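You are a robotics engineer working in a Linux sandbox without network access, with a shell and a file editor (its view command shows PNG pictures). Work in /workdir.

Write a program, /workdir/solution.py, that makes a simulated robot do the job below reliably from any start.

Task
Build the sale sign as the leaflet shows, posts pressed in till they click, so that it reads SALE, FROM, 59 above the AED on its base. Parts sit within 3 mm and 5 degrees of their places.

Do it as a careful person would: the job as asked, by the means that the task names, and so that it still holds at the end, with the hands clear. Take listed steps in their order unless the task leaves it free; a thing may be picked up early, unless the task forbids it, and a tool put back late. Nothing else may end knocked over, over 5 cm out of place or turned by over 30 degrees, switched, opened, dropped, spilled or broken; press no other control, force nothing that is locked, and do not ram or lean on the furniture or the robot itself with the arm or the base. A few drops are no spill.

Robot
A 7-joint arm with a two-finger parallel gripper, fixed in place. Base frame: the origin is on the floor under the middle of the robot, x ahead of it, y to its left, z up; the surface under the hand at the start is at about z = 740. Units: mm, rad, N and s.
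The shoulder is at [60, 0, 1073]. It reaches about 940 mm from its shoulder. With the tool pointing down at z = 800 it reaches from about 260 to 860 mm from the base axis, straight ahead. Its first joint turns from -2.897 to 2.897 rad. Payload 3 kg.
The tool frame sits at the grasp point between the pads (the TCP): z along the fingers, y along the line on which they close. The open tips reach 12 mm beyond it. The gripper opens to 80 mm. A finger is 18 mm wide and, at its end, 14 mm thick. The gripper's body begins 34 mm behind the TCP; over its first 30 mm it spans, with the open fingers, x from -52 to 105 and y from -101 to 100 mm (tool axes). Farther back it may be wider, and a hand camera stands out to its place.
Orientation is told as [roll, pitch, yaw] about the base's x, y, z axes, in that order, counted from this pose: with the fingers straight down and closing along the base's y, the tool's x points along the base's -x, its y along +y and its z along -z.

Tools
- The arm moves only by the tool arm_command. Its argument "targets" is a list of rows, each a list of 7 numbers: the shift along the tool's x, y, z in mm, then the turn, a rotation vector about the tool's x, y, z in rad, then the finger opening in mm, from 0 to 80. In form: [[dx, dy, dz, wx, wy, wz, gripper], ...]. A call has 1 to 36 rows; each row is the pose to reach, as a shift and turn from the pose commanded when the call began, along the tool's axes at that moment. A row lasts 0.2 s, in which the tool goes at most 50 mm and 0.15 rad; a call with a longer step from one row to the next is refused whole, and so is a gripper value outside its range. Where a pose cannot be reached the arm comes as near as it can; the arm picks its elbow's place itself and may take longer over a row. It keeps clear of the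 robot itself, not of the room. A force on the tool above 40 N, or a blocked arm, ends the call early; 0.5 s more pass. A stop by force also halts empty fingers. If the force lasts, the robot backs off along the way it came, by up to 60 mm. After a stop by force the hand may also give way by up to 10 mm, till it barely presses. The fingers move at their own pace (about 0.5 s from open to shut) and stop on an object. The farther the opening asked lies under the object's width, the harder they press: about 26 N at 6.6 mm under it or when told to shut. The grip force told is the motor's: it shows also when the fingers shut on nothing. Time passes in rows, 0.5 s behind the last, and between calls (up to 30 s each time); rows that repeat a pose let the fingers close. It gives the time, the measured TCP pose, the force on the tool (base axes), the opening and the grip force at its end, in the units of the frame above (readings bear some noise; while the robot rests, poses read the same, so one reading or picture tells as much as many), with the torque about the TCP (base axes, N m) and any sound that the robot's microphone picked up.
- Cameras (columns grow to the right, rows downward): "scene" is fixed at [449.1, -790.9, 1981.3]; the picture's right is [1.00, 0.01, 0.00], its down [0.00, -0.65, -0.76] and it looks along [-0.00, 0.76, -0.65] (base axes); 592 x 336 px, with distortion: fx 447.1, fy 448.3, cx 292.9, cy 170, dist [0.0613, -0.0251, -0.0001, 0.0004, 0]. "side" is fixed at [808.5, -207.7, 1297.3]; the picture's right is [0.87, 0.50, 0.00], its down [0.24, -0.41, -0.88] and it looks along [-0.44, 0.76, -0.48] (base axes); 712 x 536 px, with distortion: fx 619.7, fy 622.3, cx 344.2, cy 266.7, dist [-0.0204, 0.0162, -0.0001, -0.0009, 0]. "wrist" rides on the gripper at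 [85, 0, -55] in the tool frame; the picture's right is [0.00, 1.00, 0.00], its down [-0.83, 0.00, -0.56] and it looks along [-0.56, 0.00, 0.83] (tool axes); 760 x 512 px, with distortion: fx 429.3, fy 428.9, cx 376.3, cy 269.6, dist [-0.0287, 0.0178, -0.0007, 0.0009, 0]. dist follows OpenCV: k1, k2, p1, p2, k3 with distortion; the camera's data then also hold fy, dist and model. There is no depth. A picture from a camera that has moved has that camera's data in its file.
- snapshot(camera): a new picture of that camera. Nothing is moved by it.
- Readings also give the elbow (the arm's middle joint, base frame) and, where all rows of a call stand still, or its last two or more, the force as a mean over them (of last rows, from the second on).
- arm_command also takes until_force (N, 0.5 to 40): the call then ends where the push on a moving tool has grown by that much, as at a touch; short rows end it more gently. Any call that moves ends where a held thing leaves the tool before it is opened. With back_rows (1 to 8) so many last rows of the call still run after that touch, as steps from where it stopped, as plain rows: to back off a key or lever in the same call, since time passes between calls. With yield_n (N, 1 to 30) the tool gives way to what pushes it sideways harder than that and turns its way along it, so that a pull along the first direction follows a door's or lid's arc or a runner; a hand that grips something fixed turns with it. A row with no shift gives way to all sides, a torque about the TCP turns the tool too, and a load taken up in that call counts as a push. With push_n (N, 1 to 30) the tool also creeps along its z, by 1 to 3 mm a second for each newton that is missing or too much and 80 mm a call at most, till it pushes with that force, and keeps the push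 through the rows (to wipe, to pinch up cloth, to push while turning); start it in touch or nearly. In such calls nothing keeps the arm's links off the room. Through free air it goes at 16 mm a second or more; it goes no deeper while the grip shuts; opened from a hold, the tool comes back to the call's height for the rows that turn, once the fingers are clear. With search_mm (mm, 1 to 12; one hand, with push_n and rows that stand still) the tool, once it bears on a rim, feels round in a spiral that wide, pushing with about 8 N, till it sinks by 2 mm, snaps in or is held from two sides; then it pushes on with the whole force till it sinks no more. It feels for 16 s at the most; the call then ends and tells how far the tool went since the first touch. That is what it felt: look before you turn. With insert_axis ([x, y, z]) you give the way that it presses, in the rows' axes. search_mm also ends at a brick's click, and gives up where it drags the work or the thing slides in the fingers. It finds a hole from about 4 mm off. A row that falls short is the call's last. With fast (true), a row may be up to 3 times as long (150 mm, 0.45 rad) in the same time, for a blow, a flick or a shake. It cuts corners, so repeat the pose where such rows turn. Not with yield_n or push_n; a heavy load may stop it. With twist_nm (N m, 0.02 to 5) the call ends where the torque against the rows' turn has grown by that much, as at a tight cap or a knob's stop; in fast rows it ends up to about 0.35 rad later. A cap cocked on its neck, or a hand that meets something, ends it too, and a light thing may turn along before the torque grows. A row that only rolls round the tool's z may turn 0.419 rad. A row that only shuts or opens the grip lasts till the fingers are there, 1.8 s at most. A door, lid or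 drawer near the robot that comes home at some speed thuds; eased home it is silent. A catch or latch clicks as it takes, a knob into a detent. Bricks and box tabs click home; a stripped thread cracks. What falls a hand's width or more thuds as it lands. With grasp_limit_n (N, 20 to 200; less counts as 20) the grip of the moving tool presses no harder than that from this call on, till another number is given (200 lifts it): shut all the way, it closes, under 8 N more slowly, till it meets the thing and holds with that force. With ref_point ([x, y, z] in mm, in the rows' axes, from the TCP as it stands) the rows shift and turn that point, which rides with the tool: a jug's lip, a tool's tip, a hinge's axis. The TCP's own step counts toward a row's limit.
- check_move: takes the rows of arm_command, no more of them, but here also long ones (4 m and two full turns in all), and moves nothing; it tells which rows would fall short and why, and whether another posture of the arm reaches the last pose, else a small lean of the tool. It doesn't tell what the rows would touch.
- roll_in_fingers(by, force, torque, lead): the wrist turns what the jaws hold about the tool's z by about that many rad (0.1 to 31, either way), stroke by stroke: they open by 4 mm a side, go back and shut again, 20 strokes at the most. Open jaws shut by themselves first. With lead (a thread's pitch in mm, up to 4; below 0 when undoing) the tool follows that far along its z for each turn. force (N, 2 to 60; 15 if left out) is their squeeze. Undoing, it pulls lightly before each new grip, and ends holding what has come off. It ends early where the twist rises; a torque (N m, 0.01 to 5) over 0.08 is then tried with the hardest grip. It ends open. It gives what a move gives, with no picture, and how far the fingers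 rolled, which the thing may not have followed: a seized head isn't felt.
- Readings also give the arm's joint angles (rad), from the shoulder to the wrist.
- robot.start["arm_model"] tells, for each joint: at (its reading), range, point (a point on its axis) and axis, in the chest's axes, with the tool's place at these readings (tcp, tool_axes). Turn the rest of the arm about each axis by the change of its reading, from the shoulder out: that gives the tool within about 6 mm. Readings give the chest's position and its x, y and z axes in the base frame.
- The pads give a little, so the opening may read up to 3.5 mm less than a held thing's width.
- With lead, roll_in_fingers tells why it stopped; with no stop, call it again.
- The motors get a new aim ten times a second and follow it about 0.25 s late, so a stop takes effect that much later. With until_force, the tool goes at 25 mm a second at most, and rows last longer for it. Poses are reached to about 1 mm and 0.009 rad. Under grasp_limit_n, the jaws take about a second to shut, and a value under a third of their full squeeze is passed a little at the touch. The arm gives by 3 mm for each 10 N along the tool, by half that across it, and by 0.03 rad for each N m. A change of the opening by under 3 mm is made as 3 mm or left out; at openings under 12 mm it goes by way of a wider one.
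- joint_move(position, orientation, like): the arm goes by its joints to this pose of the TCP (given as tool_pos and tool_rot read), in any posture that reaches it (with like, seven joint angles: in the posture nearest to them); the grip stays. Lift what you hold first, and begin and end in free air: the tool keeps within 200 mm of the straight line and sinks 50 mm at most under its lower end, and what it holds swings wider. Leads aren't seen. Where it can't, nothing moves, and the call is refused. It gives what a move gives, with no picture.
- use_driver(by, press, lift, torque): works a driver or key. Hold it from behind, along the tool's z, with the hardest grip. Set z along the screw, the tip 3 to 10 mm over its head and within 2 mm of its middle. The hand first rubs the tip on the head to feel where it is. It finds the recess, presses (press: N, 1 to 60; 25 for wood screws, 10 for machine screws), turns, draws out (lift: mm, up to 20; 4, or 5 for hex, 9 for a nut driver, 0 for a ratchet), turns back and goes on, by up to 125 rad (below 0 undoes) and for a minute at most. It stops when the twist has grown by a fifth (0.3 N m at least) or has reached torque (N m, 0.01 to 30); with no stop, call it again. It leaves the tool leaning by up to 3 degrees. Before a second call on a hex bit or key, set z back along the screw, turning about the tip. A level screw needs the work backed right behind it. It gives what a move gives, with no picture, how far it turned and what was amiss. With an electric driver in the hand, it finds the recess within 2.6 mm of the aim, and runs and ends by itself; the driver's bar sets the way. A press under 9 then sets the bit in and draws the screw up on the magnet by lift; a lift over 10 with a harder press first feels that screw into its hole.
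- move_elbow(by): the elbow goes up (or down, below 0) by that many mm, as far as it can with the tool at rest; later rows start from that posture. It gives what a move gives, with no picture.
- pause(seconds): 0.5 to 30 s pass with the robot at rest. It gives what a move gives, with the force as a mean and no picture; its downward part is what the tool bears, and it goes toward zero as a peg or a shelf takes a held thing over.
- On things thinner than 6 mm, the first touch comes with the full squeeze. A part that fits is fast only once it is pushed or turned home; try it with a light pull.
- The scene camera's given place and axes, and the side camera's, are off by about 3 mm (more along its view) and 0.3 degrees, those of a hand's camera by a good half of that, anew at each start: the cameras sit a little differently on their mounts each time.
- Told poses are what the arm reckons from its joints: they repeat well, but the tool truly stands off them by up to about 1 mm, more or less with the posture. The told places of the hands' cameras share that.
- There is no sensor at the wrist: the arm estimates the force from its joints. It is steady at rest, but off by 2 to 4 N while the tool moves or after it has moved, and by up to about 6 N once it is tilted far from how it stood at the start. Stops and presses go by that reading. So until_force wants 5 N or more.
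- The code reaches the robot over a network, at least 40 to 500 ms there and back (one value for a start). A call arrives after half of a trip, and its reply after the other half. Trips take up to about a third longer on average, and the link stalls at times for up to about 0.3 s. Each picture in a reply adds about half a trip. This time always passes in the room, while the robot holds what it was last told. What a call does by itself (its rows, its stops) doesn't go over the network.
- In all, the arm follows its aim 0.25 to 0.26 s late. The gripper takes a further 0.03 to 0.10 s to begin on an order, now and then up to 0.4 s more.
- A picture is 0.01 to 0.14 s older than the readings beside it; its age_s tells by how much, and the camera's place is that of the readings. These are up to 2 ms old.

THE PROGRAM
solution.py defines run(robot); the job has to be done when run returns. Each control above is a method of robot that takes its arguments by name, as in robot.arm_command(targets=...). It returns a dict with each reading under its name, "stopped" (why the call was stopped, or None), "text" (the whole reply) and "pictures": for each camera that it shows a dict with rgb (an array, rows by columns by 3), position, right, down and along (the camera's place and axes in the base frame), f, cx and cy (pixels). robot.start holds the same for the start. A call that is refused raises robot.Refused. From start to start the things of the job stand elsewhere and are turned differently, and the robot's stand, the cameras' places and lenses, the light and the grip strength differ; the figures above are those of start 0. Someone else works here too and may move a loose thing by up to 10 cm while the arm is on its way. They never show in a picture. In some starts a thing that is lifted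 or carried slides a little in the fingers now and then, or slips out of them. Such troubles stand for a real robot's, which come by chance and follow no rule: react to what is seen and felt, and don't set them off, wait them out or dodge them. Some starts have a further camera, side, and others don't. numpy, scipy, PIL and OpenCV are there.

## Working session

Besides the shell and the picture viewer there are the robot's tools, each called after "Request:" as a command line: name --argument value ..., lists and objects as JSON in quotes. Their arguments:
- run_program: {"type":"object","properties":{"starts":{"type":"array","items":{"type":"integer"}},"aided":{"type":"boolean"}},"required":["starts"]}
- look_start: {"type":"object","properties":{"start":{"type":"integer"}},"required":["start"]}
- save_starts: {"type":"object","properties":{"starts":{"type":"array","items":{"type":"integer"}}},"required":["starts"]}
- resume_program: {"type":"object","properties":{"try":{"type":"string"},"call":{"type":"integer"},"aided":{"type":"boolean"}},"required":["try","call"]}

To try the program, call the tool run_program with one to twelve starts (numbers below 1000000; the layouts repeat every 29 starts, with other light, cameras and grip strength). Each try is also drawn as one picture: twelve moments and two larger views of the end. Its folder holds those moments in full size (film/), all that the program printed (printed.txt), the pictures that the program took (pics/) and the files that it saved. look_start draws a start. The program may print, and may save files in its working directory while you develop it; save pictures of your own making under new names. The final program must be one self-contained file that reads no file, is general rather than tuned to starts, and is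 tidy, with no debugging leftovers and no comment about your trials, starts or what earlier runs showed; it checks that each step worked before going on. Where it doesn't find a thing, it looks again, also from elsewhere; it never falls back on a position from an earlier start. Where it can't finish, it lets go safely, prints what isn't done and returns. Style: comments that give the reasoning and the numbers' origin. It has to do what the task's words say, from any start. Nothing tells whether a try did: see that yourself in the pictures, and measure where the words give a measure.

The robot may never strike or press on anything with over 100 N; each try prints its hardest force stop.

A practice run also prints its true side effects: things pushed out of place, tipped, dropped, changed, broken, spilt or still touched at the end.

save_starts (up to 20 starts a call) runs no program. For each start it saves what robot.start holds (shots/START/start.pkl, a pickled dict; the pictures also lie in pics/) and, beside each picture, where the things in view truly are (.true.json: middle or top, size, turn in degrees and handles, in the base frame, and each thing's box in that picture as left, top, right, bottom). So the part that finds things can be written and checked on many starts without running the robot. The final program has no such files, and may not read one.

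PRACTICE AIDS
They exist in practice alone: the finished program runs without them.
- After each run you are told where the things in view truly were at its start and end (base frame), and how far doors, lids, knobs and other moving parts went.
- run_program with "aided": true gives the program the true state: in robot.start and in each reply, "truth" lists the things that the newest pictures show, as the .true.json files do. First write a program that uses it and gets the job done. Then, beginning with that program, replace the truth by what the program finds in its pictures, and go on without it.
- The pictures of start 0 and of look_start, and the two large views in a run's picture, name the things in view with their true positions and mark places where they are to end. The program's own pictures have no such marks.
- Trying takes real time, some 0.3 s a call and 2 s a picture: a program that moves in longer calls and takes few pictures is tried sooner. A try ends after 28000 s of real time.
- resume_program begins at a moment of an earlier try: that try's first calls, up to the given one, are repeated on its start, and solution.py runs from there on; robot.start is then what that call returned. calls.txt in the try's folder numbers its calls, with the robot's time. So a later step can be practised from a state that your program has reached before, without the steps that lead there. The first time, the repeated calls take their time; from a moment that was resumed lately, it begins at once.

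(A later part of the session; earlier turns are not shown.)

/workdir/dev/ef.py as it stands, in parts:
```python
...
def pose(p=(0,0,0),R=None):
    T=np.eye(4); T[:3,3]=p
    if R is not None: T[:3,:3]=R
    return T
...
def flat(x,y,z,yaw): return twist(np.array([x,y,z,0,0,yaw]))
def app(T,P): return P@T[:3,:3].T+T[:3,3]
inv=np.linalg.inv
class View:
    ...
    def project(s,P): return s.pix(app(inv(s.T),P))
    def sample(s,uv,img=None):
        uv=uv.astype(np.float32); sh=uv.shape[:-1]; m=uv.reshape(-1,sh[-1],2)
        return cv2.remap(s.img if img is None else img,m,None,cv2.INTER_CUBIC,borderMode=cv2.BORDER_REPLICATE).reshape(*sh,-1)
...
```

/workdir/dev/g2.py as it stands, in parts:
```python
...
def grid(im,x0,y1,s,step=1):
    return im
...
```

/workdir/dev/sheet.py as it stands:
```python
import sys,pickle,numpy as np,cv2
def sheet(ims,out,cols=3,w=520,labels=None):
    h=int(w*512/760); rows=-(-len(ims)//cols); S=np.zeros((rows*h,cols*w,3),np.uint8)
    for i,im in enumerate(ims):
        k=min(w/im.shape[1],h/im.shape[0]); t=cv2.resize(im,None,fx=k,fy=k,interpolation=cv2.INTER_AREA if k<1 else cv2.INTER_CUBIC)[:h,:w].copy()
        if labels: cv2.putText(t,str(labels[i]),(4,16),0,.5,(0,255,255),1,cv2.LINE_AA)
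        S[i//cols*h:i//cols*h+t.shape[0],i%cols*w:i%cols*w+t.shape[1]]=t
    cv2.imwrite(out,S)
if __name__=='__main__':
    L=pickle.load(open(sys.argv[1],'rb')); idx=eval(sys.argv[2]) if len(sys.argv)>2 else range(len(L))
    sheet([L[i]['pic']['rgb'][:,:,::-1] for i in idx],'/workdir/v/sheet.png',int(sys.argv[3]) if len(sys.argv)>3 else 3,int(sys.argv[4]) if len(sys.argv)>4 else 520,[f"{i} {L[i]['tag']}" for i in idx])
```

Request:
run_program --starts '[2,5,8,18,19,24,25,14,16,1,21,7]' --aided true

```text
start 2: the program ran to its end; ended at 18 s after 15 calls; force stops 0; side effects: none; picture: runs/009_start2/film.png
truly, at the start (base frame, mm): sign base middle [386.0, 454.0, 757.0], turned -79.0 degrees; number nine card middle [237.0, 832.0, 798.0], turned -38.0 degrees; number five card middle [370.0, 727.0, 798.0], turned -38.0 degrees; red word strip middle [234.0, 675.0, 768.0], turned -38.0 degrees; white word strip middle [271.0, 722.0, 773.0], turned -38.0 degrees; black top bar middle [701.0, 601.0, 748.0], turned 147.0 degrees; long post middle [676.0, 370.0, 862.0], turned -74.0 degrees; short post middle [660.0, 428.0, 809.0], turned -74.0 degrees; long post middle [693.0, 312.0, 862.0], turned -74.0 degrees
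truly, at the end (base frame, mm): sign base middle [386.0, 454.0, 757.0], turned -79.0 degrees; number nine card middle [237.0, 832.0, 798.0], turned -38.0 degrees; number five card middle [370.0, 727.0, 798.0], turned -38.0 degrees; red word strip middle [234.0, 675.0, 768.0], turned -38.0 degrees; white word strip middle [271.0, 722.0, 773.0], turned -38.0 degrees; black top bar middle [701.0, 601.0, 748.0], turned 147.0 degrees; long post middle [676.0, 370.0, 862.0], turned -74.0 degrees; short post middle [660.0, 428.0, 809.0], turned -74.0 degrees; long post middle [693.0, 312.0, 862.0], turned -74.0 degrees

start 5: the program ran to its end; ended at 18 s after 15 calls; force stops 0; side effects: none; picture: runs/009_start5/film.png
truly, at the start (base frame, mm): sign base middle [389.0, 493.0, 757.0], turned -129.0 degrees; number nine card middle [187.0, 745.0, 798.0], turned -54.0 degrees; number five card middle [286.0, 607.0, 798.0], turned -54.0 degrees; red word strip middle [141.0, 595.0, 768.0], turned -54.0 degrees; white word strip middle [190.0, 630.0, 773.0], turned -54.0 degrees; black top bar middle [576.0, 605.0, 748.0], turned 91.0 degrees; long post middle [529.0, 333.0, 862.0], turned -72.0 degrees; short post middle [510.0, 390.0, 809.0], turned -72.0 degrees; long post middle [548.0, 276.0, 862.0], turned -72.0 degrees; number three card middle [237.0, 676.0, 798.0], turned -54.0 degrees; post holder middle [529.0, 333.0, 754.0], turned -72.0 degrees; card rack middle [186.0, 640.0, 751.0], turned -54.0 degrees
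truly, at the end (base frame, mm): sign base middle [389.0, 493.0, 757.0], turned -129.0 degrees; number nine card middle [187.0, 745.0, 798.0], turned -54.0 degrees; number five card middle [286.0, 607.0, 798.0], turned -54.0 degrees; red word strip middle [141.0, 595.0, 768.0], turned -54.0 degrees; white word strip middle [190.0, 630.0, 773.0], turned -54.0 degrees; black top bar middle [576.0, 605.0, 748.0], turned 91.0 degrees; long post middle [529.0, 333.0, 862.0], turned -72.0 degrees; short post middle [510.0, 390.0, 809.0], turned -72.0 degrees; long post middle [548.0, 276.0, 862.0], turned -72.0 degrees

start 8: the program ran to its end; ended at 20 s after 15 calls; force stops 0; side effects: none; picture: runs/009_start8/film.png
truly, at the start (base frame, mm): sign base middle [435.0, 482.0, 757.0], turned 108.0 degrees; number nine card middle [160.0, 843.0, 798.0], turned -34.0 degrees; number five card middle [301.0, 748.0, 798.0], turned -34.0 degrees; red word strip middle [169.0, 686.0, 768.0], turned -34.0 degrees; white word strip middle [202.0, 736.0, 773.0], turned -34.0 degrees; black top bar middle [569.0, 591.0, 748.0], turned -52.0 degrees; long post middle [663.0, 370.0, 862.0], turned -49.0 degrees; short post middle [624.0, 416.0, 809.0], turned -49.0 degrees; long post middle [702.0, 324.0, 862.0], turned -49.0 degrees; post holder middle [663.0, 370.0, 754.0], turned -49.0 degrees
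truly, at the end (base frame, mm): sign base middle [435.0, 482.0, 757.0], turned 108.0 degrees; number nine card middle [160.0, 843.0, 798.0], turned -34.0 degrees; number five card middle [301.0, 748.0, 798.0], turned -34.0 degrees; red word strip middle [169.0, 686.0, 768.0], turned -34.0 degrees; white word strip middle [202.0, 736.0, 773.0], turned -34.0 degrees; black top bar middle [569.0, 591.0, 748.0], turned -52.0 degrees; long post middle [663.0, 370.0, 862.0], turned -49.0 degrees; short post middle [624.0, 416.0, 809.0], turned -49.0 degrees; long post middle [702.0, 324.0, 862.0], turned -49.0 degrees

start 18: the program ran to its end; ended at 15 s after 15 calls; force stops 0; side effects: none; picture: runs/009_start18/film.png
truly, at the start (base frame, mm): sign base middle [714.0, -7.0, 757.0], turned -55.0 degrees; number nine card middle [711.0, 403.0, 798.0], turned -87.0 degrees; number five card middle [719.0, 233.0, 798.0], turned -87.0 degrees; red word strip middle [590.0, 302.0, 768.0], turned -87.0 degrees; white word strip middle [650.0, 305.0, 773.0], turned -87.0 degrees; black top bar middle [520.0, -224.0, 748.0], turned -134.0 degrees; long post middle [804.0, -268.0, 862.0], turned -86.0 degrees; short post middle [799.0, -208.0, 809.0], turned -86.0 degrees; long post middle [808.0, -328.0, 862.0], turned -86.0 degrees; card rack middle [652.0, 315.0, 751.0], turned -87.0 degrees; number three card middle [715.0, 318.0, 798.0], turned -87.0 degrees
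truly, at the end (base frame, mm): sign base middle [714.0, -7.0, 757.0], turned -55.0 degrees; number nine card middle [711.0, 403.0, 798.0], turned -87.0 degrees; number five card middle [719.0, 233.0, 798.0], turned -87.0 degrees; red word strip middle [590.0, 302.0, 768.0], turned -87.0 degrees; white word strip middle [650.0, 305.0, 773.0], turned -87.0 degrees; black top bar middle [520.0, -224.0, 748.0], turned -134.0 degrees; long post middle [804.0, -268.0, 862.0], turned -86.0 degrees; short post middle [799.0, -208.0, 809.0], turned -86.0 degrees; long post middle [808.0, -328.0, 862.0], turned -86.0 degrees

start 19: the program ran to its end; ended at 16 s after 15 calls; force stops 0; side effects: none; picture: runs/009_start19/film.png
truly, at the start (base frame, mm): sign base middle [517.0, 633.0, 757.0], turned -45.0 degrees; number nine card middle [180.0, 838.0, 798.0], turned -43.0 degrees; number five card middle [306.0, 723.0, 798.0], turned -43.0 degrees; red word strip middle [166.0, 681.0, 768.0], turned -43.0 degrees; white word strip middle [207.0, 725.0, 773.0], turned -43.0 degrees; black top bar middle [380.0, 482.0, 748.0], turned 157.0 degrees; long post middle [689.0, 392.0, 862.0], turned -73.0 degrees; short post middle [672.0, 449.0, 809.0], turned -73.0 degrees; long post middle [707.0, 334.0, 862.0], turned -73.0 degrees
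truly, at the end (base frame, mm): sign base middle [517.0, 633.0, 757.0], turned -45.0 degrees; number nine card middle [180.0, 838.0, 798.0], turned -43.0 degrees; number five card middle [306.0, 723.0, 798.0], turned -43.0 degrees; red word strip middle [166.0, 681.0, 768.0], turned -43.0 degrees; white word strip middle [207.0, 725.0, 773.0], turned -43.0 degrees; black top bar middle [380.0, 482.0, 748.0], turned 157.0 degrees; long post middle [689.0, 392.0, 862.0], turned -73.0 degrees; short post middle [672.0, 449.0, 809.0], turned -73.0 degrees; long post middle [707.0, 334.0, 862.0], turned -73.0 degrees

start 24: the program ran to its end; ended at 14 s after 15 calls; force stops 0; side effects: none; picture: runs/009_start24/film.png
truly, at the start (base frame, mm): sign base middle [477.0, 515.0, 757.0], turned 121.0 degrees; number nine card middle [289.0, 817.0, 798.0], turned -63.0 degrees; number five card middle [367.0, 666.0, 798.0], turned -63.0 degrees; red word strip middle [222.0, 675.0, 768.0], turned -63.0 degrees; white word strip middle [275.0, 703.0, 773.0], turned -63.0 degrees; black top bar middle [612.0, 568.0, 748.0], turned 136.0 degrees; long post middle [635.0, 327.0, 862.0], turned -9.0 degrees; short post middle [575.0, 336.0, 809.0], turned -9.0 degrees; long post middle [694.0, 318.0, 862.0], turned -9.0 degrees; post holder middle [635.0, 327.0, 754.0], turned -9.0 degrees; number three card middle [328.0, 742.0, 798.0], turned -63.0 degrees
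truly, at the end (base frame, mm): sign base middle [477.0, 515.0, 757.0], turned 121.0 degrees; number nine card middle [289.0, 817.0, 798.0], turned -63.0 degrees; number five card middle [367.0, 666.0, 798.0], turned -63.0 degrees; red word strip middle [222.0, 675.0, 768.0], turned -63.0 degrees; white word strip middle [275.0, 703.0, 773.0], turned -63.0 degrees; black top bar middle [612.0, 568.0, 748.0], turned 136.0 degrees; long post middle [635.0, 327.0, 862.0], turned -9.0 degrees; short post middle [575.0, 336.0, 809.0], turned -9.0 degrees; long post middle [694.0, 318.0, 862.0], turned -9.0 degrees

start 25: the program ran to its end; ended at 19 s after 15 calls; force stops 0; side effects: none; picture: runs/009_start25/film.png
truly, at the start (base frame, mm): sign base middle [466.0, 259.0, 757.0], turned -11.0 degrees; number nine card middle [541.0, 594.0, 798.0], turned -74.0 degrees; number five card middle [588.0, 431.0, 798.0], turned -74.0 degrees; red word strip middle [447.0, 468.0, 768.0], turned -74.0 degrees; white word strip middle [505.0, 485.0, 773.0], turned -74.0 degrees; black top bar middle [507.0, 62.0, 748.0], turned -83.0 degrees; long post middle [697.0, 87.0, 862.0], turned -93.0 degrees; short post middle [701.0, 147.0, 809.0], turned -93.0 degrees; long post middle [694.0, 27.0, 862.0], turned -93.0 degrees; post holder middle [697.0, 87.0, 754.0], turned -93.0 degrees
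truly, at the end (base frame, mm): sign base middle [466.0, 259.0, 757.0], turned -11.0 degrees; number nine card middle [541.0, 594.0, 798.0], turned -74.0 degrees; number five card middle [588.0, 431.0, 798.0], turned -74.0 degrees; red word strip middle [447.0, 468.0, 768.0], turned -74.0 degrees; white word strip middle [505.0, 485.0, 773.0], turned -74.0 degrees; black top bar middle [507.0, 62.0, 748.0], turned -83.0 degrees; long post middle [697.0, 87.0, 862.0], turned -93.0 degrees; short post middle [701.0, 147.0, 809.0], turned -93.0 degrees; long post middle [694.0, 27.0, 862.0], turned -93.0 degrees

start 14: the program ran to its end; ended at 19 s after 15 calls; force stops 0; side effects: none; picture: runs/009_start14/film.png
truly, at the start (base frame, mm): sign base middle [400.0, 472.0, 757.0], turned -127.0 degrees; number nine card middle [285.0, 775.0, 798.0], turned -58.0 degrees; number five card middle [375.0, 630.0, 798.0], turned -58.0 degrees; red word strip middle [229.0, 628.0, 768.0], turned -58.0 degrees; white word strip middle [280.0, 660.0, 773.0], turned -58.0 degrees; black top bar middle [590.0, 597.0, 748.0], turned 119.0 degrees; long post middle [689.0, 302.0, 862.0], turned -24.0 degrees; short post middle [634.0, 326.0, 809.0], turned -24.0 degrees; long post middle [744.0, 277.0, 862.0], turned -24.0 degrees; post holder middle [689.0, 302.0, 754.0], turned -24.0 degrees
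truly, at the end (base frame, mm): sign base middle [400.0, 472.0, 757.0], turned -127.0 degrees; number nine card middle [285.0, 775.0, 798.0], turned -58.0 degrees; number five card middle [375.0, 630.0, 798.0], turned -58.0 degrees; red word strip middle [229.0, 628.0, 768.0], turned -58.0 degrees; white word strip middle [280.0, 660.0, 773.0], turned -58.0 degrees; black top bar middle [590.0, 597.0, 748.0], turned 119.0 degrees; long post middle [689.0, 302.0, 862.0], turned -24.0 degrees; short post middle [634.0, 326.0, 809.0], turned -24.0 degrees; long post middle [744.0, 277.0, 862.0], turned -24.0 degrees

start 16: the program ran to its end; ended at 20 s after 15 calls; force stops 0; side effects: none; picture: runs/009_start16/film.png
truly, at the start (base frame, mm): sign base middle [422.0, 580.0, 757.0], turned 45.0 degrees; number nine card middle [121.0, 864.0, 798.0], turned -60.0 degrees; number five card middle [205.0, 716.0, 798.0], turned -60.0 degrees; red word strip middle [59.0, 719.0, 768.0], turned -60.0 degrees; white word strip middle [111.0, 749.0, 773.0], turned -60.0 degrees; black top bar middle [489.0, 383.0, 748.0], turned 20.0 degrees; long post middle [633.0, 518.0, 862.0], turned -25.0 degrees; short post middle [579.0, 544.0, 809.0], turned -25.0 degrees; long post middle [687.0, 493.0, 862.0], turned -25.0 degrees; number three card middle [163.0, 790.0, 798.0], turned -60.0 degrees; card rack middle [108.0, 759.0, 751.0], turned -60.0 degrees
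truly, at the end (base frame, mm): sign base middle [422.0, 580.0, 757.0], turned 45.0 degrees; number nine card middle [121.0, 864.0, 798.0], turned -60.0 degrees; number five card middle [205.0, 716.0, 798.0], turned -60.0 degrees; red word strip middle [59.0, 719.0, 768.0], turned -60.0 degrees; white word strip middle [111.0, 749.0, 773.0], turned -60.0 degrees; black top bar middle [489.0, 383.0, 748.0], turned 20.0 degrees; long post middle [633.0, 518.0, 862.0], turned -25.0 degrees; short post middle [579.0, 544.0, 809.0], turned -25.0 degrees; long post middle [687.0, 493.0, 862.0], turned -25.0 degrees

start 1: the program ran to its end; ended at 17 s after 15 calls; force stops 0; side effects: none; picture: runs/009_start1/film.png
truly, at the start (base frame, mm): sign base middle [434.0, 387.0, 757.0], turned -172.0 degrees; number nine card middle [227.0, 774.0, 798.0], turned -13.0 degrees; number five card middle [393.0, 736.0, 798.0], turned -13.0 degrees; red word strip middle [292.0, 631.0, 768.0], turned -13.0 degrees; white word strip middle [305.0, 689.0, 773.0], turned -13.0 degrees; black top bar middle [572.0, 537.0, 748.0], turned 119.0 degrees; long post middle [713.0, 281.0, 862.0], turned -76.0 degrees; short post middle [699.0, 339.0, 809.0], turned -76.0 degrees; long post middle [727.0, 223.0, 862.0], turned -76.0 degrees; card rack middle [296.0, 694.0, 751.0], turned -13.0 degrees; number three card middle [310.0, 755.0, 798.0], turned -13.0 degrees
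truly, at the end (base frame, mm): sign base middle [434.0, 387.0, 757.0], turned -172.0 degrees; number nine card middle [227.0, 774.0, 798.0], turned -13.0 degrees; number five card middle [393.0, 736.0, 798.0], turned -13.0 degrees; red word strip middle [292.0, 631.0, 768.0], turned -13.0 degrees; white word strip middle [305.0, 689.0, 773.0], turned -13.0 degrees; black top bar middle [572.0, 537.0, 748.0], turned 119.0 degrees; long post middle [713.0, 281.0, 862.0], turned -76.0 degrees; short post middle [699.0, 339.0, 809.0], turned -76.0 degrees; long post middle [727.0, 223.0, 862.0], turned -76.0 degrees

start 21: the program ran to its end; ended at 17 s after 15 calls; force stops 0; side effects: none; picture: runs/009_start21/film.png
truly, at the start (base frame, mm): sign base middle [523.0, 538.0, 757.0], turned -117.0 degrees; number nine card middle [356.0, 841.0, 798.0], turned -60.0 degrees; number five card middle [442.0, 695.0, 798.0], turned -60.0 degrees; red word strip middle [297.0, 696.0, 768.0], turned -60.0 degrees; white word strip middle [348.0, 727.0, 773.0], turned -60.0 degrees; black top bar middle [517.0, 233.0, 748.0], turned 176.0 degrees; long post middle [683.0, 333.0, 862.0], turned -54.0 degrees; short post middle [648.0, 382.0, 809.0], turned -54.0 degrees; long post middle [719.0, 285.0, 862.0], turned -54.0 degrees
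truly, at the end (base frame, mm): sign base middle [523.0, 538.0, 757.0], turned -117.0 degrees; number nine card middle [356.0, 841.0, 798.0], turned -60.0 degrees; number five card middle [442.0, 695.0, 798.0], turned -60.0 degrees; red word strip middle [297.0, 696.0, 768.0], turned -60.0 degrees; white word strip middle [348.0, 727.0, 773.0], turned -60.0 degrees; black top bar middle [517.0, 233.0, 748.0], turned 176.0 degrees; long post middle [683.0, 333.0, 862.0], turned -54.0 degrees; short post middle [648.0, 382.0, 809.0], turned -54.0 degrees; long post middle [719.0, 285.0, 862.0], turned -54.0 degrees

start 7: the program ran to its end; ended at 20 s after 15 calls; force stops 0; side effects: none; picture: runs/009_start7/film.png
truly, at the start (base frame, mm): sign base middle [436.0, 387.0, 757.0], turned -127.0 degrees; number nine card middle [276.0, 711.0, 798.0], turned -20.0 degrees; number five card middle [436.0, 653.0, 798.0], turned -20.0 degrees; red word strip middle [322.0, 561.0, 768.0], turned -20.0 degrees; white word strip middle [343.0, 618.0, 773.0], turned -20.0 degrees; black top bar middle [676.0, 261.0, 748.0], turned -49.0 degrees; long post middle [749.0, 346.0, 862.0], turned -21.0 degrees; short post middle [693.0, 367.0, 809.0], turned -21.0 degrees; long post middle [805.0, 324.0, 862.0], turned -21.0 degrees; number three card middle [356.0, 682.0, 798.0], turned -20.0 degrees; card rack middle [334.0, 624.0, 751.0], turned -20.0 degrees
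truly, at the end (base frame, mm): sign base middle [436.0, 387.0, 757.0], turned -127.0 degrees; number nine card middle [276.0, 711.0, 798.0], turned -20.0 degrees; number five card middle [436.0, 653.0, 798.0], turned -20.0 degrees; red word strip middle [322.0, 561.0, 768.0], turned -20.0 degrees; white word strip middle [343.0, 618.0, 773.0], turned -20.0 degrees; black top bar middle [676.0, 261.0, 748.0], turned -49.0 degrees; long post middle [749.0, 346.0, 862.0], turned -21.0 degrees; short post middle [693.0, 367.0, 809.0], turned -21.0 degrees; long post middle [805.0, 324.0, 862.0], turned -21.0 degrees
```

```bash
cd /workdir; cat > dev/common.py <<'E'
import sys,glob,pickle,json,numpy as np,cv2
sys.path.insert(0,'/workdir/dev')
from sheet import sheet
np.set_printoptions(precision=2,suppress=True,linewidth=200)
def things(t): return [] if t is None else t if isinstance(t,list) else t['things']
def truths(L):
    D={}
    for l in L:
        for t in things(l['truth']): D[(t['name'],tuple(t['centre']))]=t
    return list(D.values())
SURV=[2,5,8,18,19,24,25,14,16,1,21,7]
def surv(s): return pickle.load(open(f'/workdir/runs/009_start{s}/log.pkl','rb'))
E
python - <<'E'
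import sys; sys.path.insert(0,'/workdir/dev')
from common import *
ims=[];lab=[]
for s in SURV:
    L=surv(s); W=[l for l in L if l['tag']=='v']
    ims.append(W[{18:3,25:2}.get(s,1)]['pic']['rgb'][:,:,::-1]); lab.append(s)
    T=truths(L)
    print(s,[(t['name'][-7:],t['centre'],t['size'],t['yaw']) for t in T if t['name'] in('sale sign leaflet','sign kit carton')], [t['name'] for t in T if not any(k in t['name'] for k in('sign','card','post','strip','bar'))])
sheet(ims,'/workdir/v/sheet.png',3,520,lab)
E
```

```text
2 [] []
5 [] []
8 [] []
18 [] []
19 [] []
24 [] []
25 [] []
14 [] []
16 [] []
1 [] []
21 [] []
7 [] []
```

View /workdir/v/sheet.png

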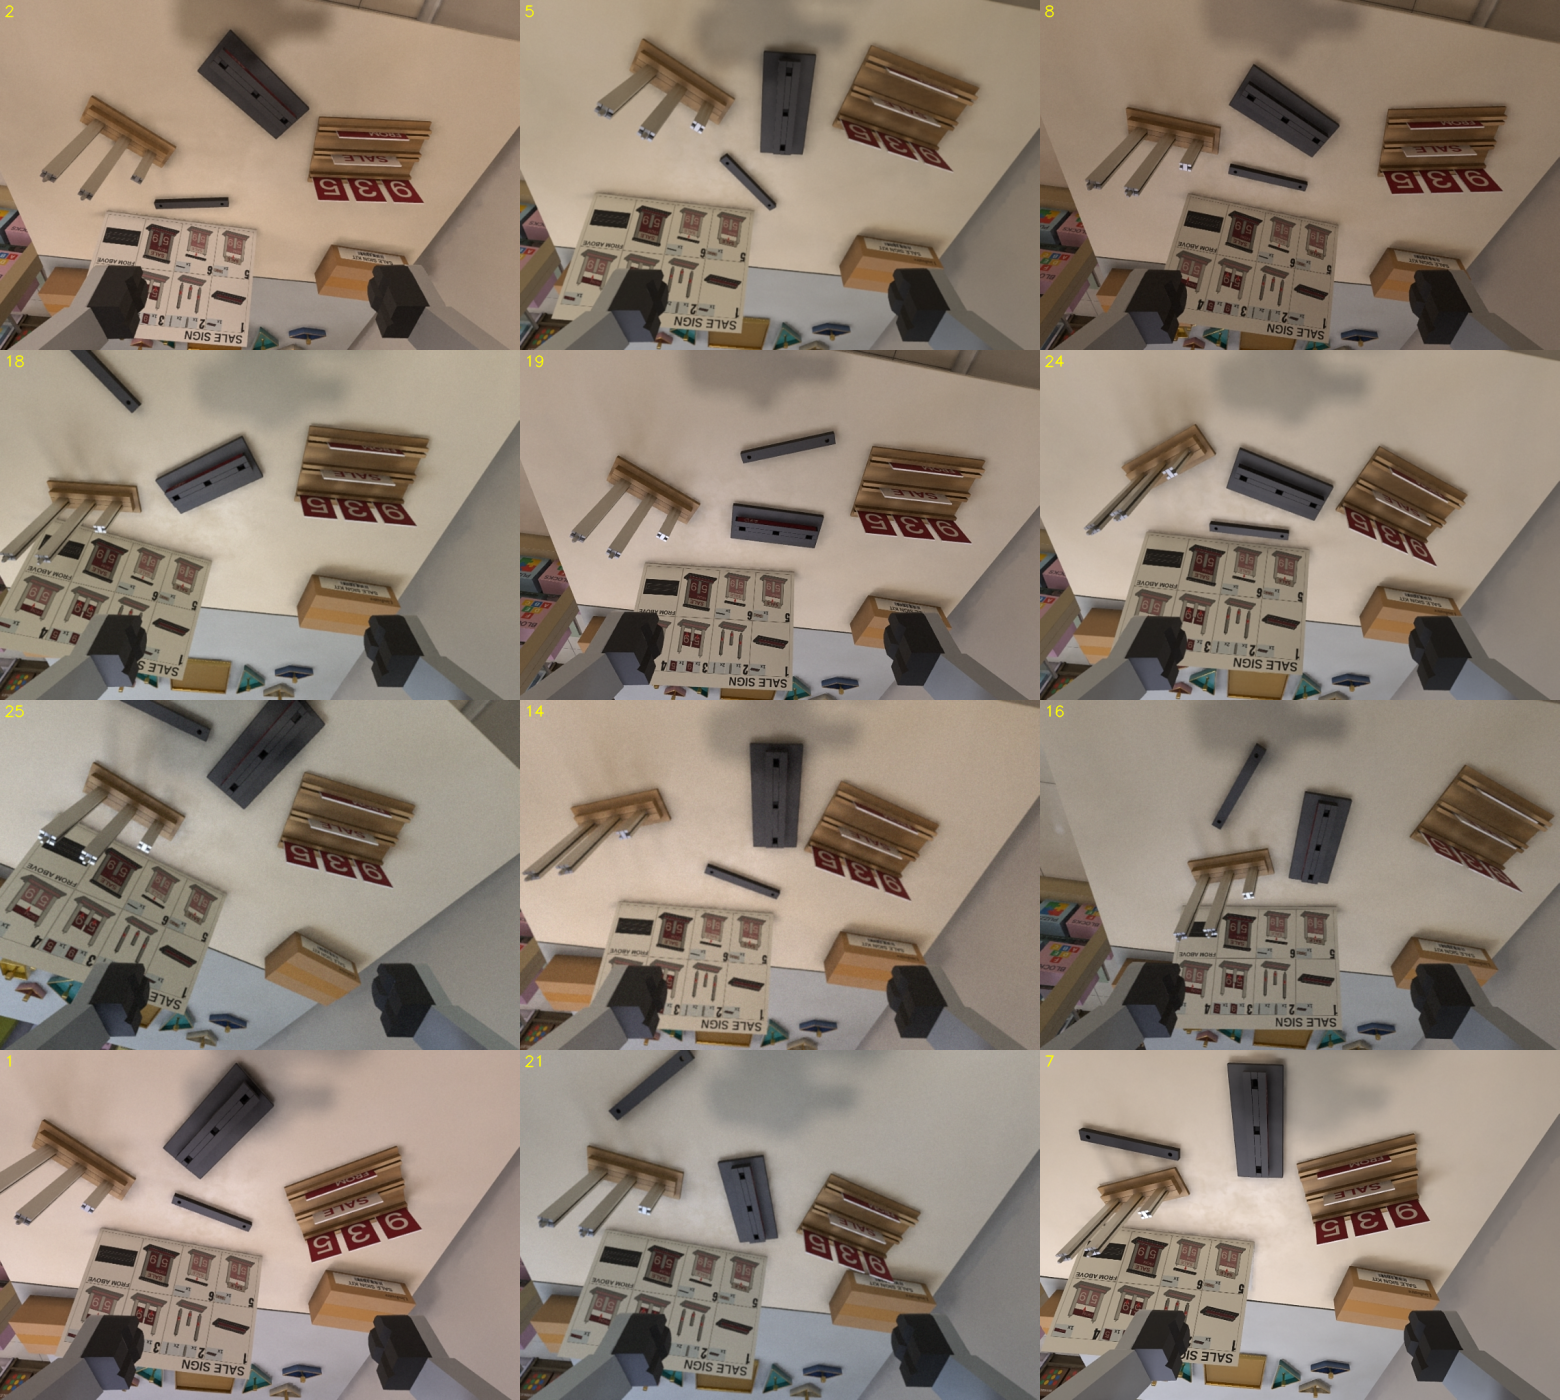

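```bash
cd /workdir; cat > /tmp/col.py <<'E'
import sys; sys.path.insert(0,'/workdir/dev')
from common import *
import ef
import matplotlib; matplotlib.use('Agg'); import matplotlib.pyplot as plt
C={}
def add(k,v,T,x,y,z,tab):
    P=np.stack(np.meshgrid(x,y,z),-1).reshape(-1,3); uv=v.project(ef.app(T,P)); ok=(uv[:,0]>5)&(uv[:,0]<755)&(uv[:,1]>5)&(uv[:,1]<370)
    if ok.sum()<2: return
    c=np.log((v.sample(uv[ok][None])[0].clip(0)+4)/(tab+4)); C.setdefault(k,[]).append(c)
logs=[surv(s) for s in SURV]+[pickle.load(open(f'/workdir/runs/008_start{s}/log.pkl','rb')) for s in (0,13)]
for L in logs:
    T=truths(L); g=lambda n:[t for t in T if t['name']==n][0]; F=lambda t,z=740:ef.flat(*t['centre'][:2],z,np.radians(t['yaw']))
    for l in L:
        if l['cam']!='wrist': continue
        v=ef.View(l['pic']); px=v.img[:370:4,::4].reshape(-1,3); br=px.sum(1); tab=np.median(px[br>np.percentile(br,50)],0)
        add('base',v,F(g('sign base')),np.linspace(-95,95,9),[-14,0,14],[34],tab)
        add('bar',v,F(g('black top bar')),np.linspace(-70,70,9),[0],[16],tab)
        add('wood',v,F(g('red word strip')),np.linspace(-125,105,9),[-15,20,85],[8],tab)
        add('wood',v,F(g('short post')),np.linspace(-25,145,9),[-28,-15],[12],tab)
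        add('red',v,F(g('number five card')),[-30,30],[-1.5],[30,60,95],tab)
        add('post',v,F(g('long post')),[-5,5],[-8],[60,100,150,200],tab)
        add('table',v,F(g('sign base')),np.linspace(-120,120,9),[-75,75],[0],tab)
f,a=plt.subplots(1,2,figsize=(15,7))
for k,c in C.items():
    c=np.vstack(c); a[0].plot(c[:,0]-c[:,1],c[:,1]-c[:,2],'.',ms=2,label=k); a[1].plot(c[:,0]-c[:,2],c.mean(1),'.',ms=2)
a[0].legend(markerscale=6); a[0].set_xlabel('r-g');a[0].set_ylabel('g-b');a[1].set_xlabel('r-b');a[1].set_ylabel('L'); a[0].grid();a[1].grid(); plt.tight_layout(); plt.savefig('/workdir/v/col.png',dpi=80)
E
python /tmp/col.py
```

```text
Traceback (most recent call last):
  File "/tmp/col.py", line 4, in <module>
    import matplotlib; matplotlib.use('Agg'); import matplotlib.pyplot as plt
    ^^^^^^^^^^^^^^^^^
ModuleNotFoundError: No module named 'matplotlib'
```

View /workdir/v/col.png

```text
The path /workdir/v/col.png does not exist. Please provide a valid path.
```

```bash
cd /workdir; sed -i '/matplotlib/d' /tmp/col.py; sed -i '/^f,a=plt/,$d' /tmp/col.py; cat >> /tmp/col.py <<'E'
for k,c in C.items():
    c=np.vstack(c); q=[2,10,25,50,75,90,98]
    print(f'{k:6s}','L',np.percentile(c.mean(1),q),'r-g',np.percentile(c[:,0]-c[:,1],q),'g-b',np.percentile(c[:,1]-c[:,2],q))
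E
python /tmp/col.py
```

```text
wood   L [-1.32 -1.14 -0.98 -0.85 -0.67 -0.42 -0.07] r-g [0.01 0.11 0.18 0.21 0.23 0.25 0.51] g-b [-0.07  0.04  0.22  0.29  0.34  0.43  0.5 ]
post   L [-0.74 -0.6  -0.51 -0.43 -0.37 -0.33 -0.27] r-g [0.01 0.02 0.03 0.04 0.07 0.1  0.14] g-b [0.04 0.05 0.06 0.08 0.11 0.15 0.21]
base   L [-2.77 -1.18 -1.03 -0.91 -0.78 -0.67 -0.61] r-g [-0.08 -0.07 -0.06 -0.04 -0.03 -0.02  0.02] g-b [-0.21 -0.19 -0.16 -0.14 -0.12 -0.09 -0.05]
bar    L [-1.28 -1.08 -0.99 -0.89 -0.75 -0.64 -0.52] r-g [-0.08 -0.07 -0.06 -0.05 -0.03 -0.02 -0.01] g-b [-0.2  -0.18 -0.17 -0.14 -0.12 -0.09 -0.06]
red    L [-1.92 -1.76 -1.62 -1.51 -1.37 -0.87 -0.3 ] r-g [0.09 0.28 0.7  0.96 1.07 1.12 1.17] g-b [-0.17 -0.13 -0.09 -0.04  0.02  0.18  0.3 ]
table  L [-0.29 -0.12 -0.04  0.01  0.06  0.1   0.15] r-g [-0.03 -0.02 -0.01 -0.    0.    0.01  0.02] g-b [-0.05 -0.03 -0.02 -0.01  0.    0.01  0.03]
```

```bash
cd /workdir; python dev/sheet.py runs/007_start0/log.pkl "[3,4,5,6,12,13,17,19,25]" 3 560
```

```text
(no output)
```

View /workdir/v/sheet.png

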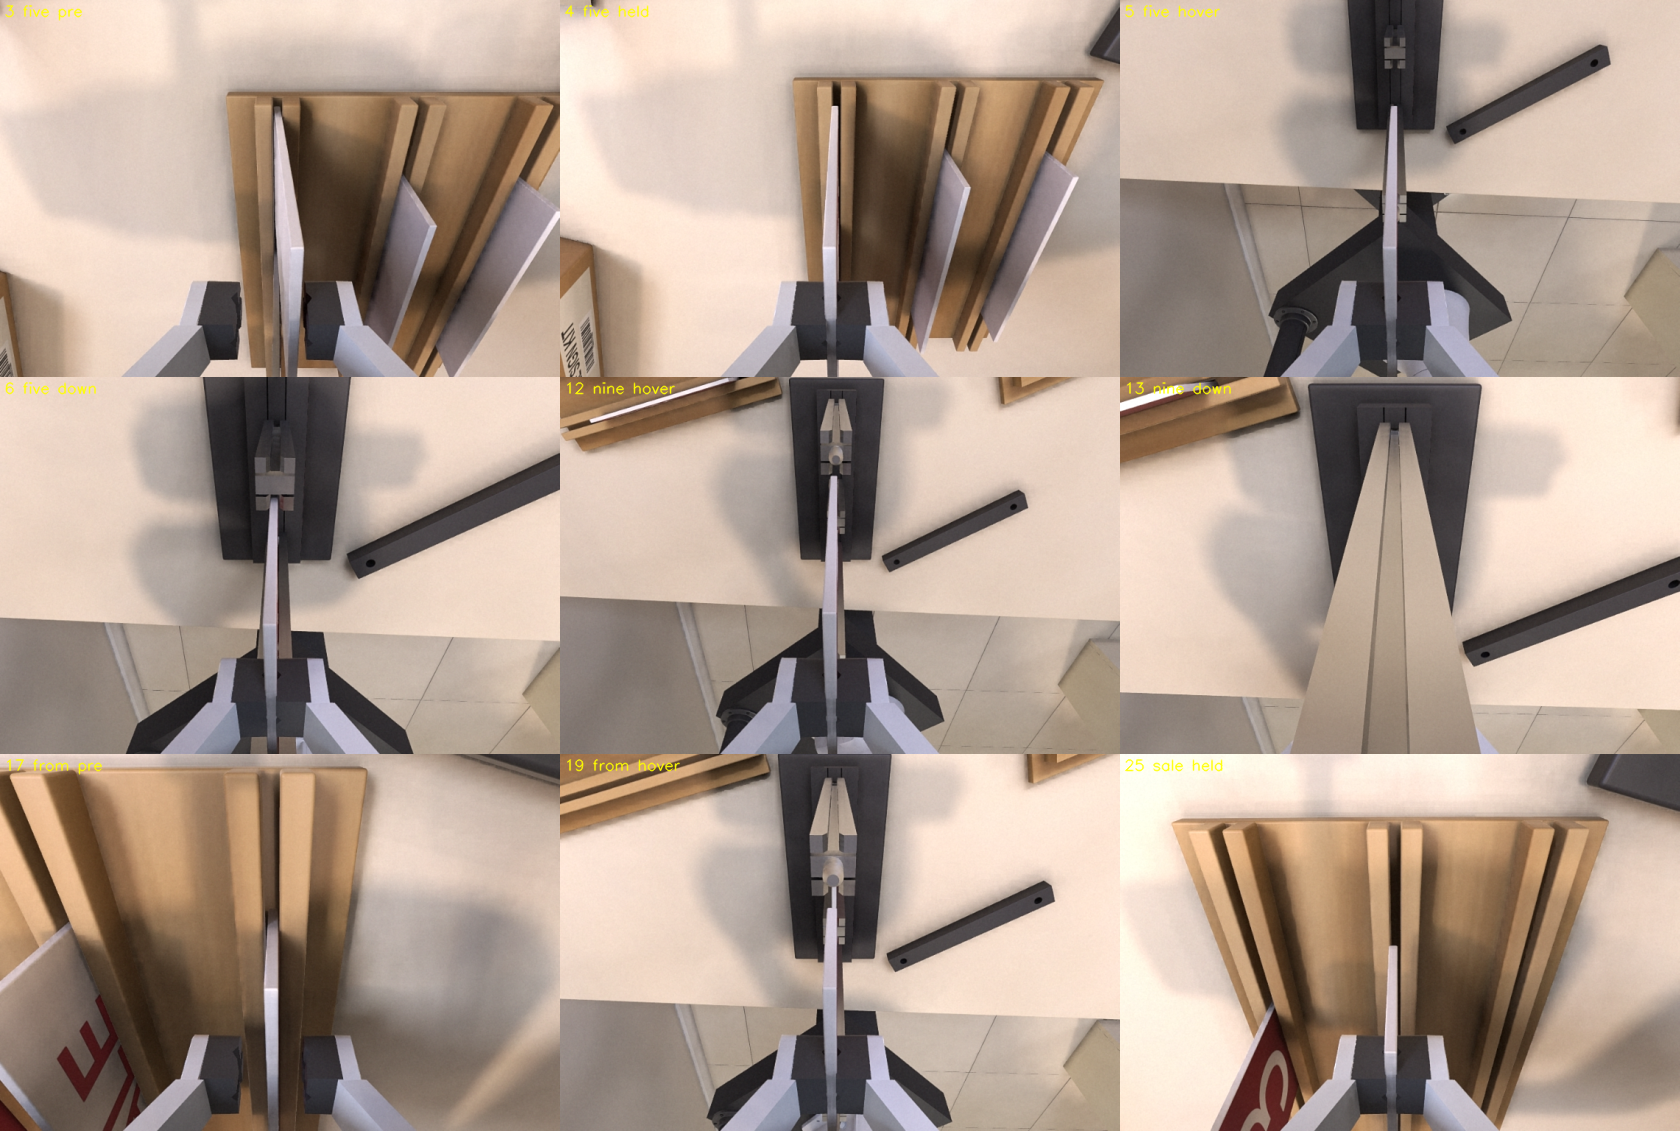

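```bash
cd /workdir; cat dev/g1.py dev/g2.py | cut -c1-330; python - <<'E'
import sys; sys.path.insert(0,'/workdir/dev')
from common import *
import ef
from scipy.spatial.transform import Rotation as Rot
np.set_printoptions(precision=3)
for s in SURV[:6]:
    M=[]
    for l in surv(s):
        if l['cam']!='wrist': continue
        T=ef.pose(l['pos'],Rot.from_euler('xyz',l['rot']).as_matrix()@np.diag([-1,1,-1.])); C=ef.inv(T)@ef.View(l['pic']).told
        M.append([*C[:3,3],np.degrees(np.arctan2(-C[0,2],C[2,2])),np.degrees(C[1,2]),np.degrees(C[0,0])])
    print(s,np.mean(M,0),np.std(M,0),l['pic']['f'],l['pic']['cx'],l['pic']['cy'])
print({k:v for k,v in l['pic'].items() if k!='rgb'})
E
```

```text
import pickle,sys; sys.path.insert(0,'dev')
from ef import *
L=pickle.load(open('runs/005_start0/log.pkl','rb'))
V=[View(l['pic'],pose(l['pos'],l['R']),l['opening']) for l in L]
def socketed(hx,hy,z0,z1,xs,sx,sy):
    e=[-hx]+[x+s*sx for x in xs for s in(-1,1)]+[hx]
    return [[-hx,hx,-hy,-sy,z0,z1],[-hx,hx,sy,hy,z0,z1]]+[[e[i],e[i+1],-sy,sy,z0,z1] for i in range(0,len(e),2)]
base=Body([[-110,110,-50,50,0,12]]+socketed(100,20,12,34,[-82,0,82],8,6),flat(337,422,740,np.radians(48)))
bar=Body([[-98,98,-11,11,0,16]],flat(407,265,740,np.radians(-11)))
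x,M,r,w,mount=fit(V[5:16],[base,bar],[[5,5,2,0,0,.05]]*2,msig=[2,2,2,.004,.004,.004])
print(x[:12],x[12:15],x[15:18]*1000,np.median(abs(r[w>.5])))
x,M,r,w,mount=fit(V[5:16],[base,bar],[[5,5,2,0,0,.05]]*2,msig=[2,2,2,.004,.004,.004],mount=mount,vsig=[.3,.3,.3,.001,.001,.001],ranges=(3,2,2))
print(np.median(abs(r[w>.5]))); print(x[18:].reshape(-1,6)*[1,1,1,1e3,1e3,1e3])
edge_report(M,base); edge_report(M,bar)
cv2.imwrite('v/z.png',np.vstack([np.hstack([draw(V[i],M)[100:850,300:1250] for i in k]) for k in[(5,6),(8,10)]]))
pickle.dump(mount,open('dev/mount0.pkl','wb'))
def pr(n,b): print('POSE',n,b.T[:3,3],np.arctan2(b.T[1,0],b.T[0,0]).round(4).tolist())
pr('base',base); pr('bar',bar)
import pickle,sys; sys.path.insert(0,'dev')
from ef import *
L=pickle.load(open('runs/005_start0/log.pkl','rb'))
V=[View(l['pic'],pose(l['pos'],l['R']),l['opening']) for l in L]
mount=pickle.load(open('dev/mount0.pkl','rb'))
for v in V: v.T=v.told@mount
H=flat(638,362,740,np.radians(-20))
holder=Body([[-100,100,-35,35,0,8],[-90,90,-18,18,8,29]],H)
def post(h): return [[-11,11,-8,8,0,h]]
posts=[Body(post(h),H@pose([x,0,29]),step=3) for x,h in[(-60,98),(0,193),(60,193)]]
x,M,r,w,_=fit(V[16:22],[holder]+posts,[[5,5,1,0,0,.05]]+[[3,3,3,.01,.01,.03]]*3,mount=mount,ranges=(8,5,4,3,3))
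print(x[:24].reshape(-1,6)*[1,1,1,1e3,1e3,1e3],np.median(abs(r[w>.5])))
edge_report(M,holder); edge_report(M,posts[1]); edge_report(M,posts[0])
def grid(im,x0,y1,s,step=1):
    return im
A=[]
for i,k,h in[(18,1,193),(16,1,193),(19,2,193),(18,0,98)]:
    im=ortho(V[i],posts[k].T@pose([0,0,h]),-15,15,-12,12,14)
    for X in range(-15,16):
        for Y in range(-12,13): cv2.circle(im,((X+15)*14,(12-Y)*14),1,(0,0,255) if X%5==0 and Y%5==0 else (0,200,0),-1 if X%5 or Y%5 else 2)
    A.append(im)
B=[]
Rf=np.array([[1,0,0],[0,0,-1],[0,1,0.]]); Rs=np.array([[0,0,-1],[-1,0,0],[0,1,0.]])
for i,k,T in[(21,1,pose([0,0,197],Rf)),(16,1,pose([-11,0,190],Rs)),(16,0,pose([-11,0,95],Rs)),(21,0,pose([0,-8,95],Rf))]:
    im=ortho(V[i],posts[k].T@T,-15,15,-12,12,14)
    for X in range(-15,16):
        for Y in range(-12,13): cv2.circle(im,((X+15)*14,(12-Y)*14),1,(0,0,255) if X%5==0 and Y%5==0 else (0,200,0),-1 if X%5 or Y%5 else 2)
    B.append(im)
cv2.imwrite('v/z.png',np.vstack([np.hstack(A),np.hstack(B)]))
K=flat(330,744,740,np.radians(-28))
rack=Body([[-125,125,-87.5,87.5,0,8]]+[[-125,125,*sorted([y+s*2.5,y+s*10.5]),8,22] for y in(-62.5,-2.5,57.5) for s in(-1,1)],K)
cards=[Body([[-w/2,w/2,-1.5,1.5,0,h]],K@pose([x,y,8])) for x,y,w,h in[(-85,57.5,70,100),(0,57.5,70,100),(85,57.5,70,100),(10,-2.5,152,50),(10,-62.5,152,40)]]
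x,M,r,w,_=fit(V[22:27],[rack]+cards,[[5,5,1,0,0,.05]]+[[8,3,1,.01,0,.02]]*5,mount=mount,ranges=(12,8,5,4,3,3))
print(x[:36].reshape(-1,6)*[1,1,1,1e3,1e3,1e3],np.median(abs(r[w>.5])))
edge_report(M,rack); edge_report(M,cards[2]); edge_report(M,cards[3]); edge_report(M,cards[4])
for c in cards: print((inv(rack.T)@c.T)[:3,3])
cv2.imwrite('v/z2.png',np.hstack([draw(V[i],M)[100:850,350:1200] for i in (22,25)]))
def pr(n,b): print('POSE',n,b.T[:3,3],np.arctan2(b.T[1,0],b.T[0,0]).round(4).tolist())
pr('rack',rack); [pr('post',p) for p in posts]; [pr('card',c) for c in cards]
2 [ 85.595   0.28  -54.579  34.216   0.022   0.066] [0.265 0.225 0.05  0.042 0.022 0.04 ] 429.3 376.3 269.6
5 [ 84.585   0.266 -54.66   34.233  -0.069  -0.046] [0.188 0.408 0.188 0.047 0.017 0.015] 429.3 376.3 269.6
8 [ 84.449  -0.072 -54.588  34.213  -0.043  -0.051] [0.146 0.387 0.125 0.034 0.018 0.043] 429.3 376.3 269.6
18 [ 85.752   0.429 -54.461  34.216   0.046   0.074] [0.317 0.463 0.242 0.053 0.012 0.026] 429.3 376.3 269.6
19 [ 85.643   0.599 -54.366  34.233   0.109   0.051] [0.414 0.495 0.269 0.053 0.03  0.018] 429.3 376.3 269.6
24 [ 84.961   0.48  -54.652  34.322  -0.043  -0.038] [0.163 0.143 0.155 0.023 0.065 0.038] 429.3 376.3 269.6
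{'position': array([ 401.5,  -87.1, 1340.2]), 'right': array([0.244, 0.97 , 0.   ]), 'down': array([ 0.772, -0.194,  0.605]), 'along': array([ 0.587, -0.148, -0.796]), 'f': 429.3, 'cx': 376.3, 'cy': 269.6, 'fy': 428.9, 'dist': array([-0.029,  0.018, -0.001,  0.001,  0.   ]), 'model': 'radial', 'age_s': 0.042}
```

```bash
cd /workdir; ls -l --time-style=full-iso runs/009_start*/film.png runs/009_start*/solution.py runs/009_start2/pics/*.png runs/008_start13/film.png | awk '{print $7,$9}' | sort | head -40; cat runs/006_start0/printed.txt | cut -c1-200 | head -40; python dev/sheet.py runs/006_start0/log.pkl "[0,1,2,3,4,5]" 3 560
```

```text
00:00:00.000000000 runs/008_start13/film.png
00:00:00.000000000 runs/009_start1/film.png
00:00:00.000000000 runs/009_start14/film.png
00:00:00.000000000 runs/009_start16/film.png
00:00:00.000000000 runs/009_start18/film.png
00:00:00.000000000 runs/009_start19/film.png
00:00:00.000000000 runs/009_start2/film.png
00:00:00.000000000 runs/009_start2/pics/000_scene.png
00:00:00.000000000 runs/009_start2/pics/000_side.png
00:00:00.000000000 runs/009_start2/pics/000_wrist.png
00:00:00.000000000 runs/009_start2/pics/003_wrist.png
00:00:00.000000000 runs/009_start2/pics/007_wrist.png
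00:00:00.000000000 runs/009_start2/pics/010_wrist.png
00:00:00.000000000 runs/009_start2/pics/014_wrist.png
00:00:00.000000000 runs/009_start2/pics/018_wrist.png
00:00:00.000000000 runs/009_start21/film.png
00:00:00.000000000 runs/009_start24/film.png
00:00:00.000000000 runs/009_start25/film.png
00:00:00.000000000 runs/009_start5/film.png
00:00:00.000000000 runs/009_start7/film.png
00:00:00.000000000 runs/009_start8/film.png
10:57:51.391140053 runs/009_start19/solution.py
10:57:52.128055410 runs/009_start8/solution.py
10:57:52.333038847 runs/009_start18/solution.py
10:57:54.923783580 runs/009_start2/solution.py
10:58:08.428539279 runs/009_start14/solution.py
10:58:08.911842925 runs/009_start1/solution.py
10:58:09.731555151 runs/009_start5/solution.py
10:58:14.162618140 runs/009_start25/solution.py
10:58:28.739619967 runs/009_start16/solution.py
10:58:30.093556195 runs/009_start7/solution.py
10:58:30.285788333 runs/009_start24/solution.py
10:58:34.336864570 runs/009_start21/solution.py
long1 grip t 7.5 [638.4, 360.4, 947.8] [0.004, -0.002, -0.339] F [-0.3, 0.6, -0.6] M [-0.11, -0.17, 0.01] o 16.0 26.4 None ['mean force: [-0.49, 0.56, -0.75]', "joints allow a turn about the tool's z 
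lifted t 10.0 [638.2, 360.2, 987.8] [0.002, -0.002, -0.339] F [-0.4, 1.8, -2.7] M [-0.2, -0.1, 0.03] o 16.0 25.9 None ['mean force: [-0.49, 1.91, -2.63]']
hover t 16.6 [391.5, 482.3, 977.4] [-0.002, 0.0, 0.838] F [0.0, 0.8, -1.9] M [-0.04, -0.03, 0.03] o 16.0 26.1 None ['mean force: [-0.02, 0.69, -2.0]']
down t 20.7 [392.1, 482.2, 953.9] [-0.002, -0.002, 0.838] F [-1.4, 0.5, 0.4] M [-0.05, -0.14, 0.03] o 16.0 26.5 stopped in row 13: the force on the tool changed by as much as was asked; the commanded 
down t 22.2 [392.7, 483.0, 954.0] [-0.002, 0.0, 0.838] F [-0.6, 0.2, 0.6] M [0.03, -0.13, 0.05] o 16.0 26.1 stopped in row 4: the force on the tool changed by as much as was asked; the commanded pose 
down t 23.8 [392.5, 482.6, 954.0] [-0.002, -0.003, 0.838] F [-0.6, 0.5, 0.6] M [0.05, -0.17, 0.05] o 16.0 25.9 stopped in row 4: the force on the tool changed by as much as was asked; the commanded po
open t 25.6 [392.5, 482.7, 953.9] [-0.002, -0.003, 0.838] F [-0.8, -0.1, -0.4] M [0.0, -0.15, 0.05] o 40.0 0.1 None ['mean force: [-0.7, 0.05, -0.25]', "joints allow a turn about the tool's z of: [1.9
     sign base [337.0, 422.0, 757.0] 48.0 0
     long post [392.0, 482.0, 869.0] 48.0 0
     short post [581.0, 383.0, 809.0] -20.0 0
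     long post [694.0, 342.0, 862.0] -20.0 0
     post holder [638.0, 362.0, 754.0] -20.0 0
short grip t 36.0 [580.2, 382.5, 850.9] [0.002, 0.003, -0.336] F [-0.8, 1.3, 0.2] M [-0.12, -0.12, -0.01] o 16.0 26.2 None ['mean force: [-0.66, 1.21, 0.11]', "joints allow a turn about the tool's z o
lifted t 38.4 [580.1, 382.3, 890.5] [0.003, 0.003, -0.336] F [0.9, 2.6, -0.7] M [-0.25, 0.04, -0.02] o 16.0 25.7 None ['mean force: [1.03, 2.49, -0.73]']
hover t 45.0 [338.8, 421.9, 878.2] [-0.004, 0.003, 0.845] F [-0.4, 0.9, -1.7] M [-0.02, -0.04, 0.06] o 16.0 26.3 None ['mean force: [-0.42, 0.9, -1.68]']
down t 47.4 [338.8, 421.9, 871.9] [-0.004, 0.003, 0.845] F [-1.0, -0.1, -0.9] M [0.12, -0.04, 0.1] o 16.0 26.1 stopped in row 5: the force on the tool changed by as much as was asked; the commanded po
search t 65.9 [335.8, 422.4, 854.3] [-0.009, -0.009, 0.852] F [1.6, -0.6, 8.6] M [-0.23, -0.27, -0.05] o 16.0 25.8 None ['mean force: [-0.75, 0.26, 6.89]', "joints allow a turn about the tool's z of: 
open t 68.2 [336.0, 422.5, 854.6] [-0.01, -0.009, 0.852] F [-1.0, 1.1, -0.1] M [-0.09, -0.07, -0.08] o 40.0 0.0 None ['mean force: [-1.05, 1.11, 0.0]', "joints allow a turn about the tool's z of: [2.6
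     sign base [337.0, 422.0, 757.0] 48.0 0
     long post [392.0, 482.0, 869.0] 48.0 0
     short post [337.0, 422.0, 815.0] 48.0 0
     long post [694.0, 342.0, 862.0] -20.0 0
     post holder [638.0, 362.0, 754.0] -20.0 0
long2 grip t 78.7 [693.9, 341.5, 948.4] [0.003, 0.002, -0.344] F [1.7, 0.4, -1.5] M [-0.08, 0.03, 0.09] o 16.0 25.9 None ['mean force: [1.7, 0.42, -1.52]', "joints allow a turn about the tool's z of: 
lifted t 81.2 [694.0, 341.7, 988.2] [0.003, 0.002, -0.344] F [-0.1, -0.4, -1.4] M [0.04, 0.0, 0.04] o 16.0 26.1 None ['mean force: [-0.31, -0.45, -1.32]']
hover t 88.1 [282.0, 360.6, 976.8] [0.0, -0.004, 0.84] F [-0.6, 0.0, -2.1] M [0.03, -0.04, -0.05] o 16.0 26.5 None ['mean force: [-0.65, -0.02, -2.03]']
down t 90.3 [281.7, 360.8, 967.3] [0.0, -0.002, 0.84] F [0.4, 0.0, -1.1] M [-0.06, 0.02, -0.05] o 16.0 25.6 None ["joints allow a turn about the tool's z of: [2.443, -3.84]"]
search t 108.2 [281.5, 361.0, 953.7] [-0.002, -0.01, 0.819] F [1.4, 0.8, 5.7] M [-0.11, -0.37, 0.16] o 16.0 26.0 None ['mean force: [0.1, 0.06, 6.21]', "joints allow a turn about the tool's z of: [2.4
open t 110.2 [281.7, 360.9, 953.8] [-0.002, -0.009, 0.819] F [0.0, 0.7, -0.9] M [-0.09, -0.1, 0.13] o 40.0 0.1 None ['mean force: [0.01, 0.93, -0.71]', "joints allow a turn about the tool's z of: [2.4
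     sign base [337.0, 422.0, 757.0] 48.0 0
     long post [392.0, 482.0, 869.0] 48.0 0
     short post [337.0, 422.0, 815.0] 48.0 0
     long post [283.0, 361.0, 869.0] 47.0 0
```

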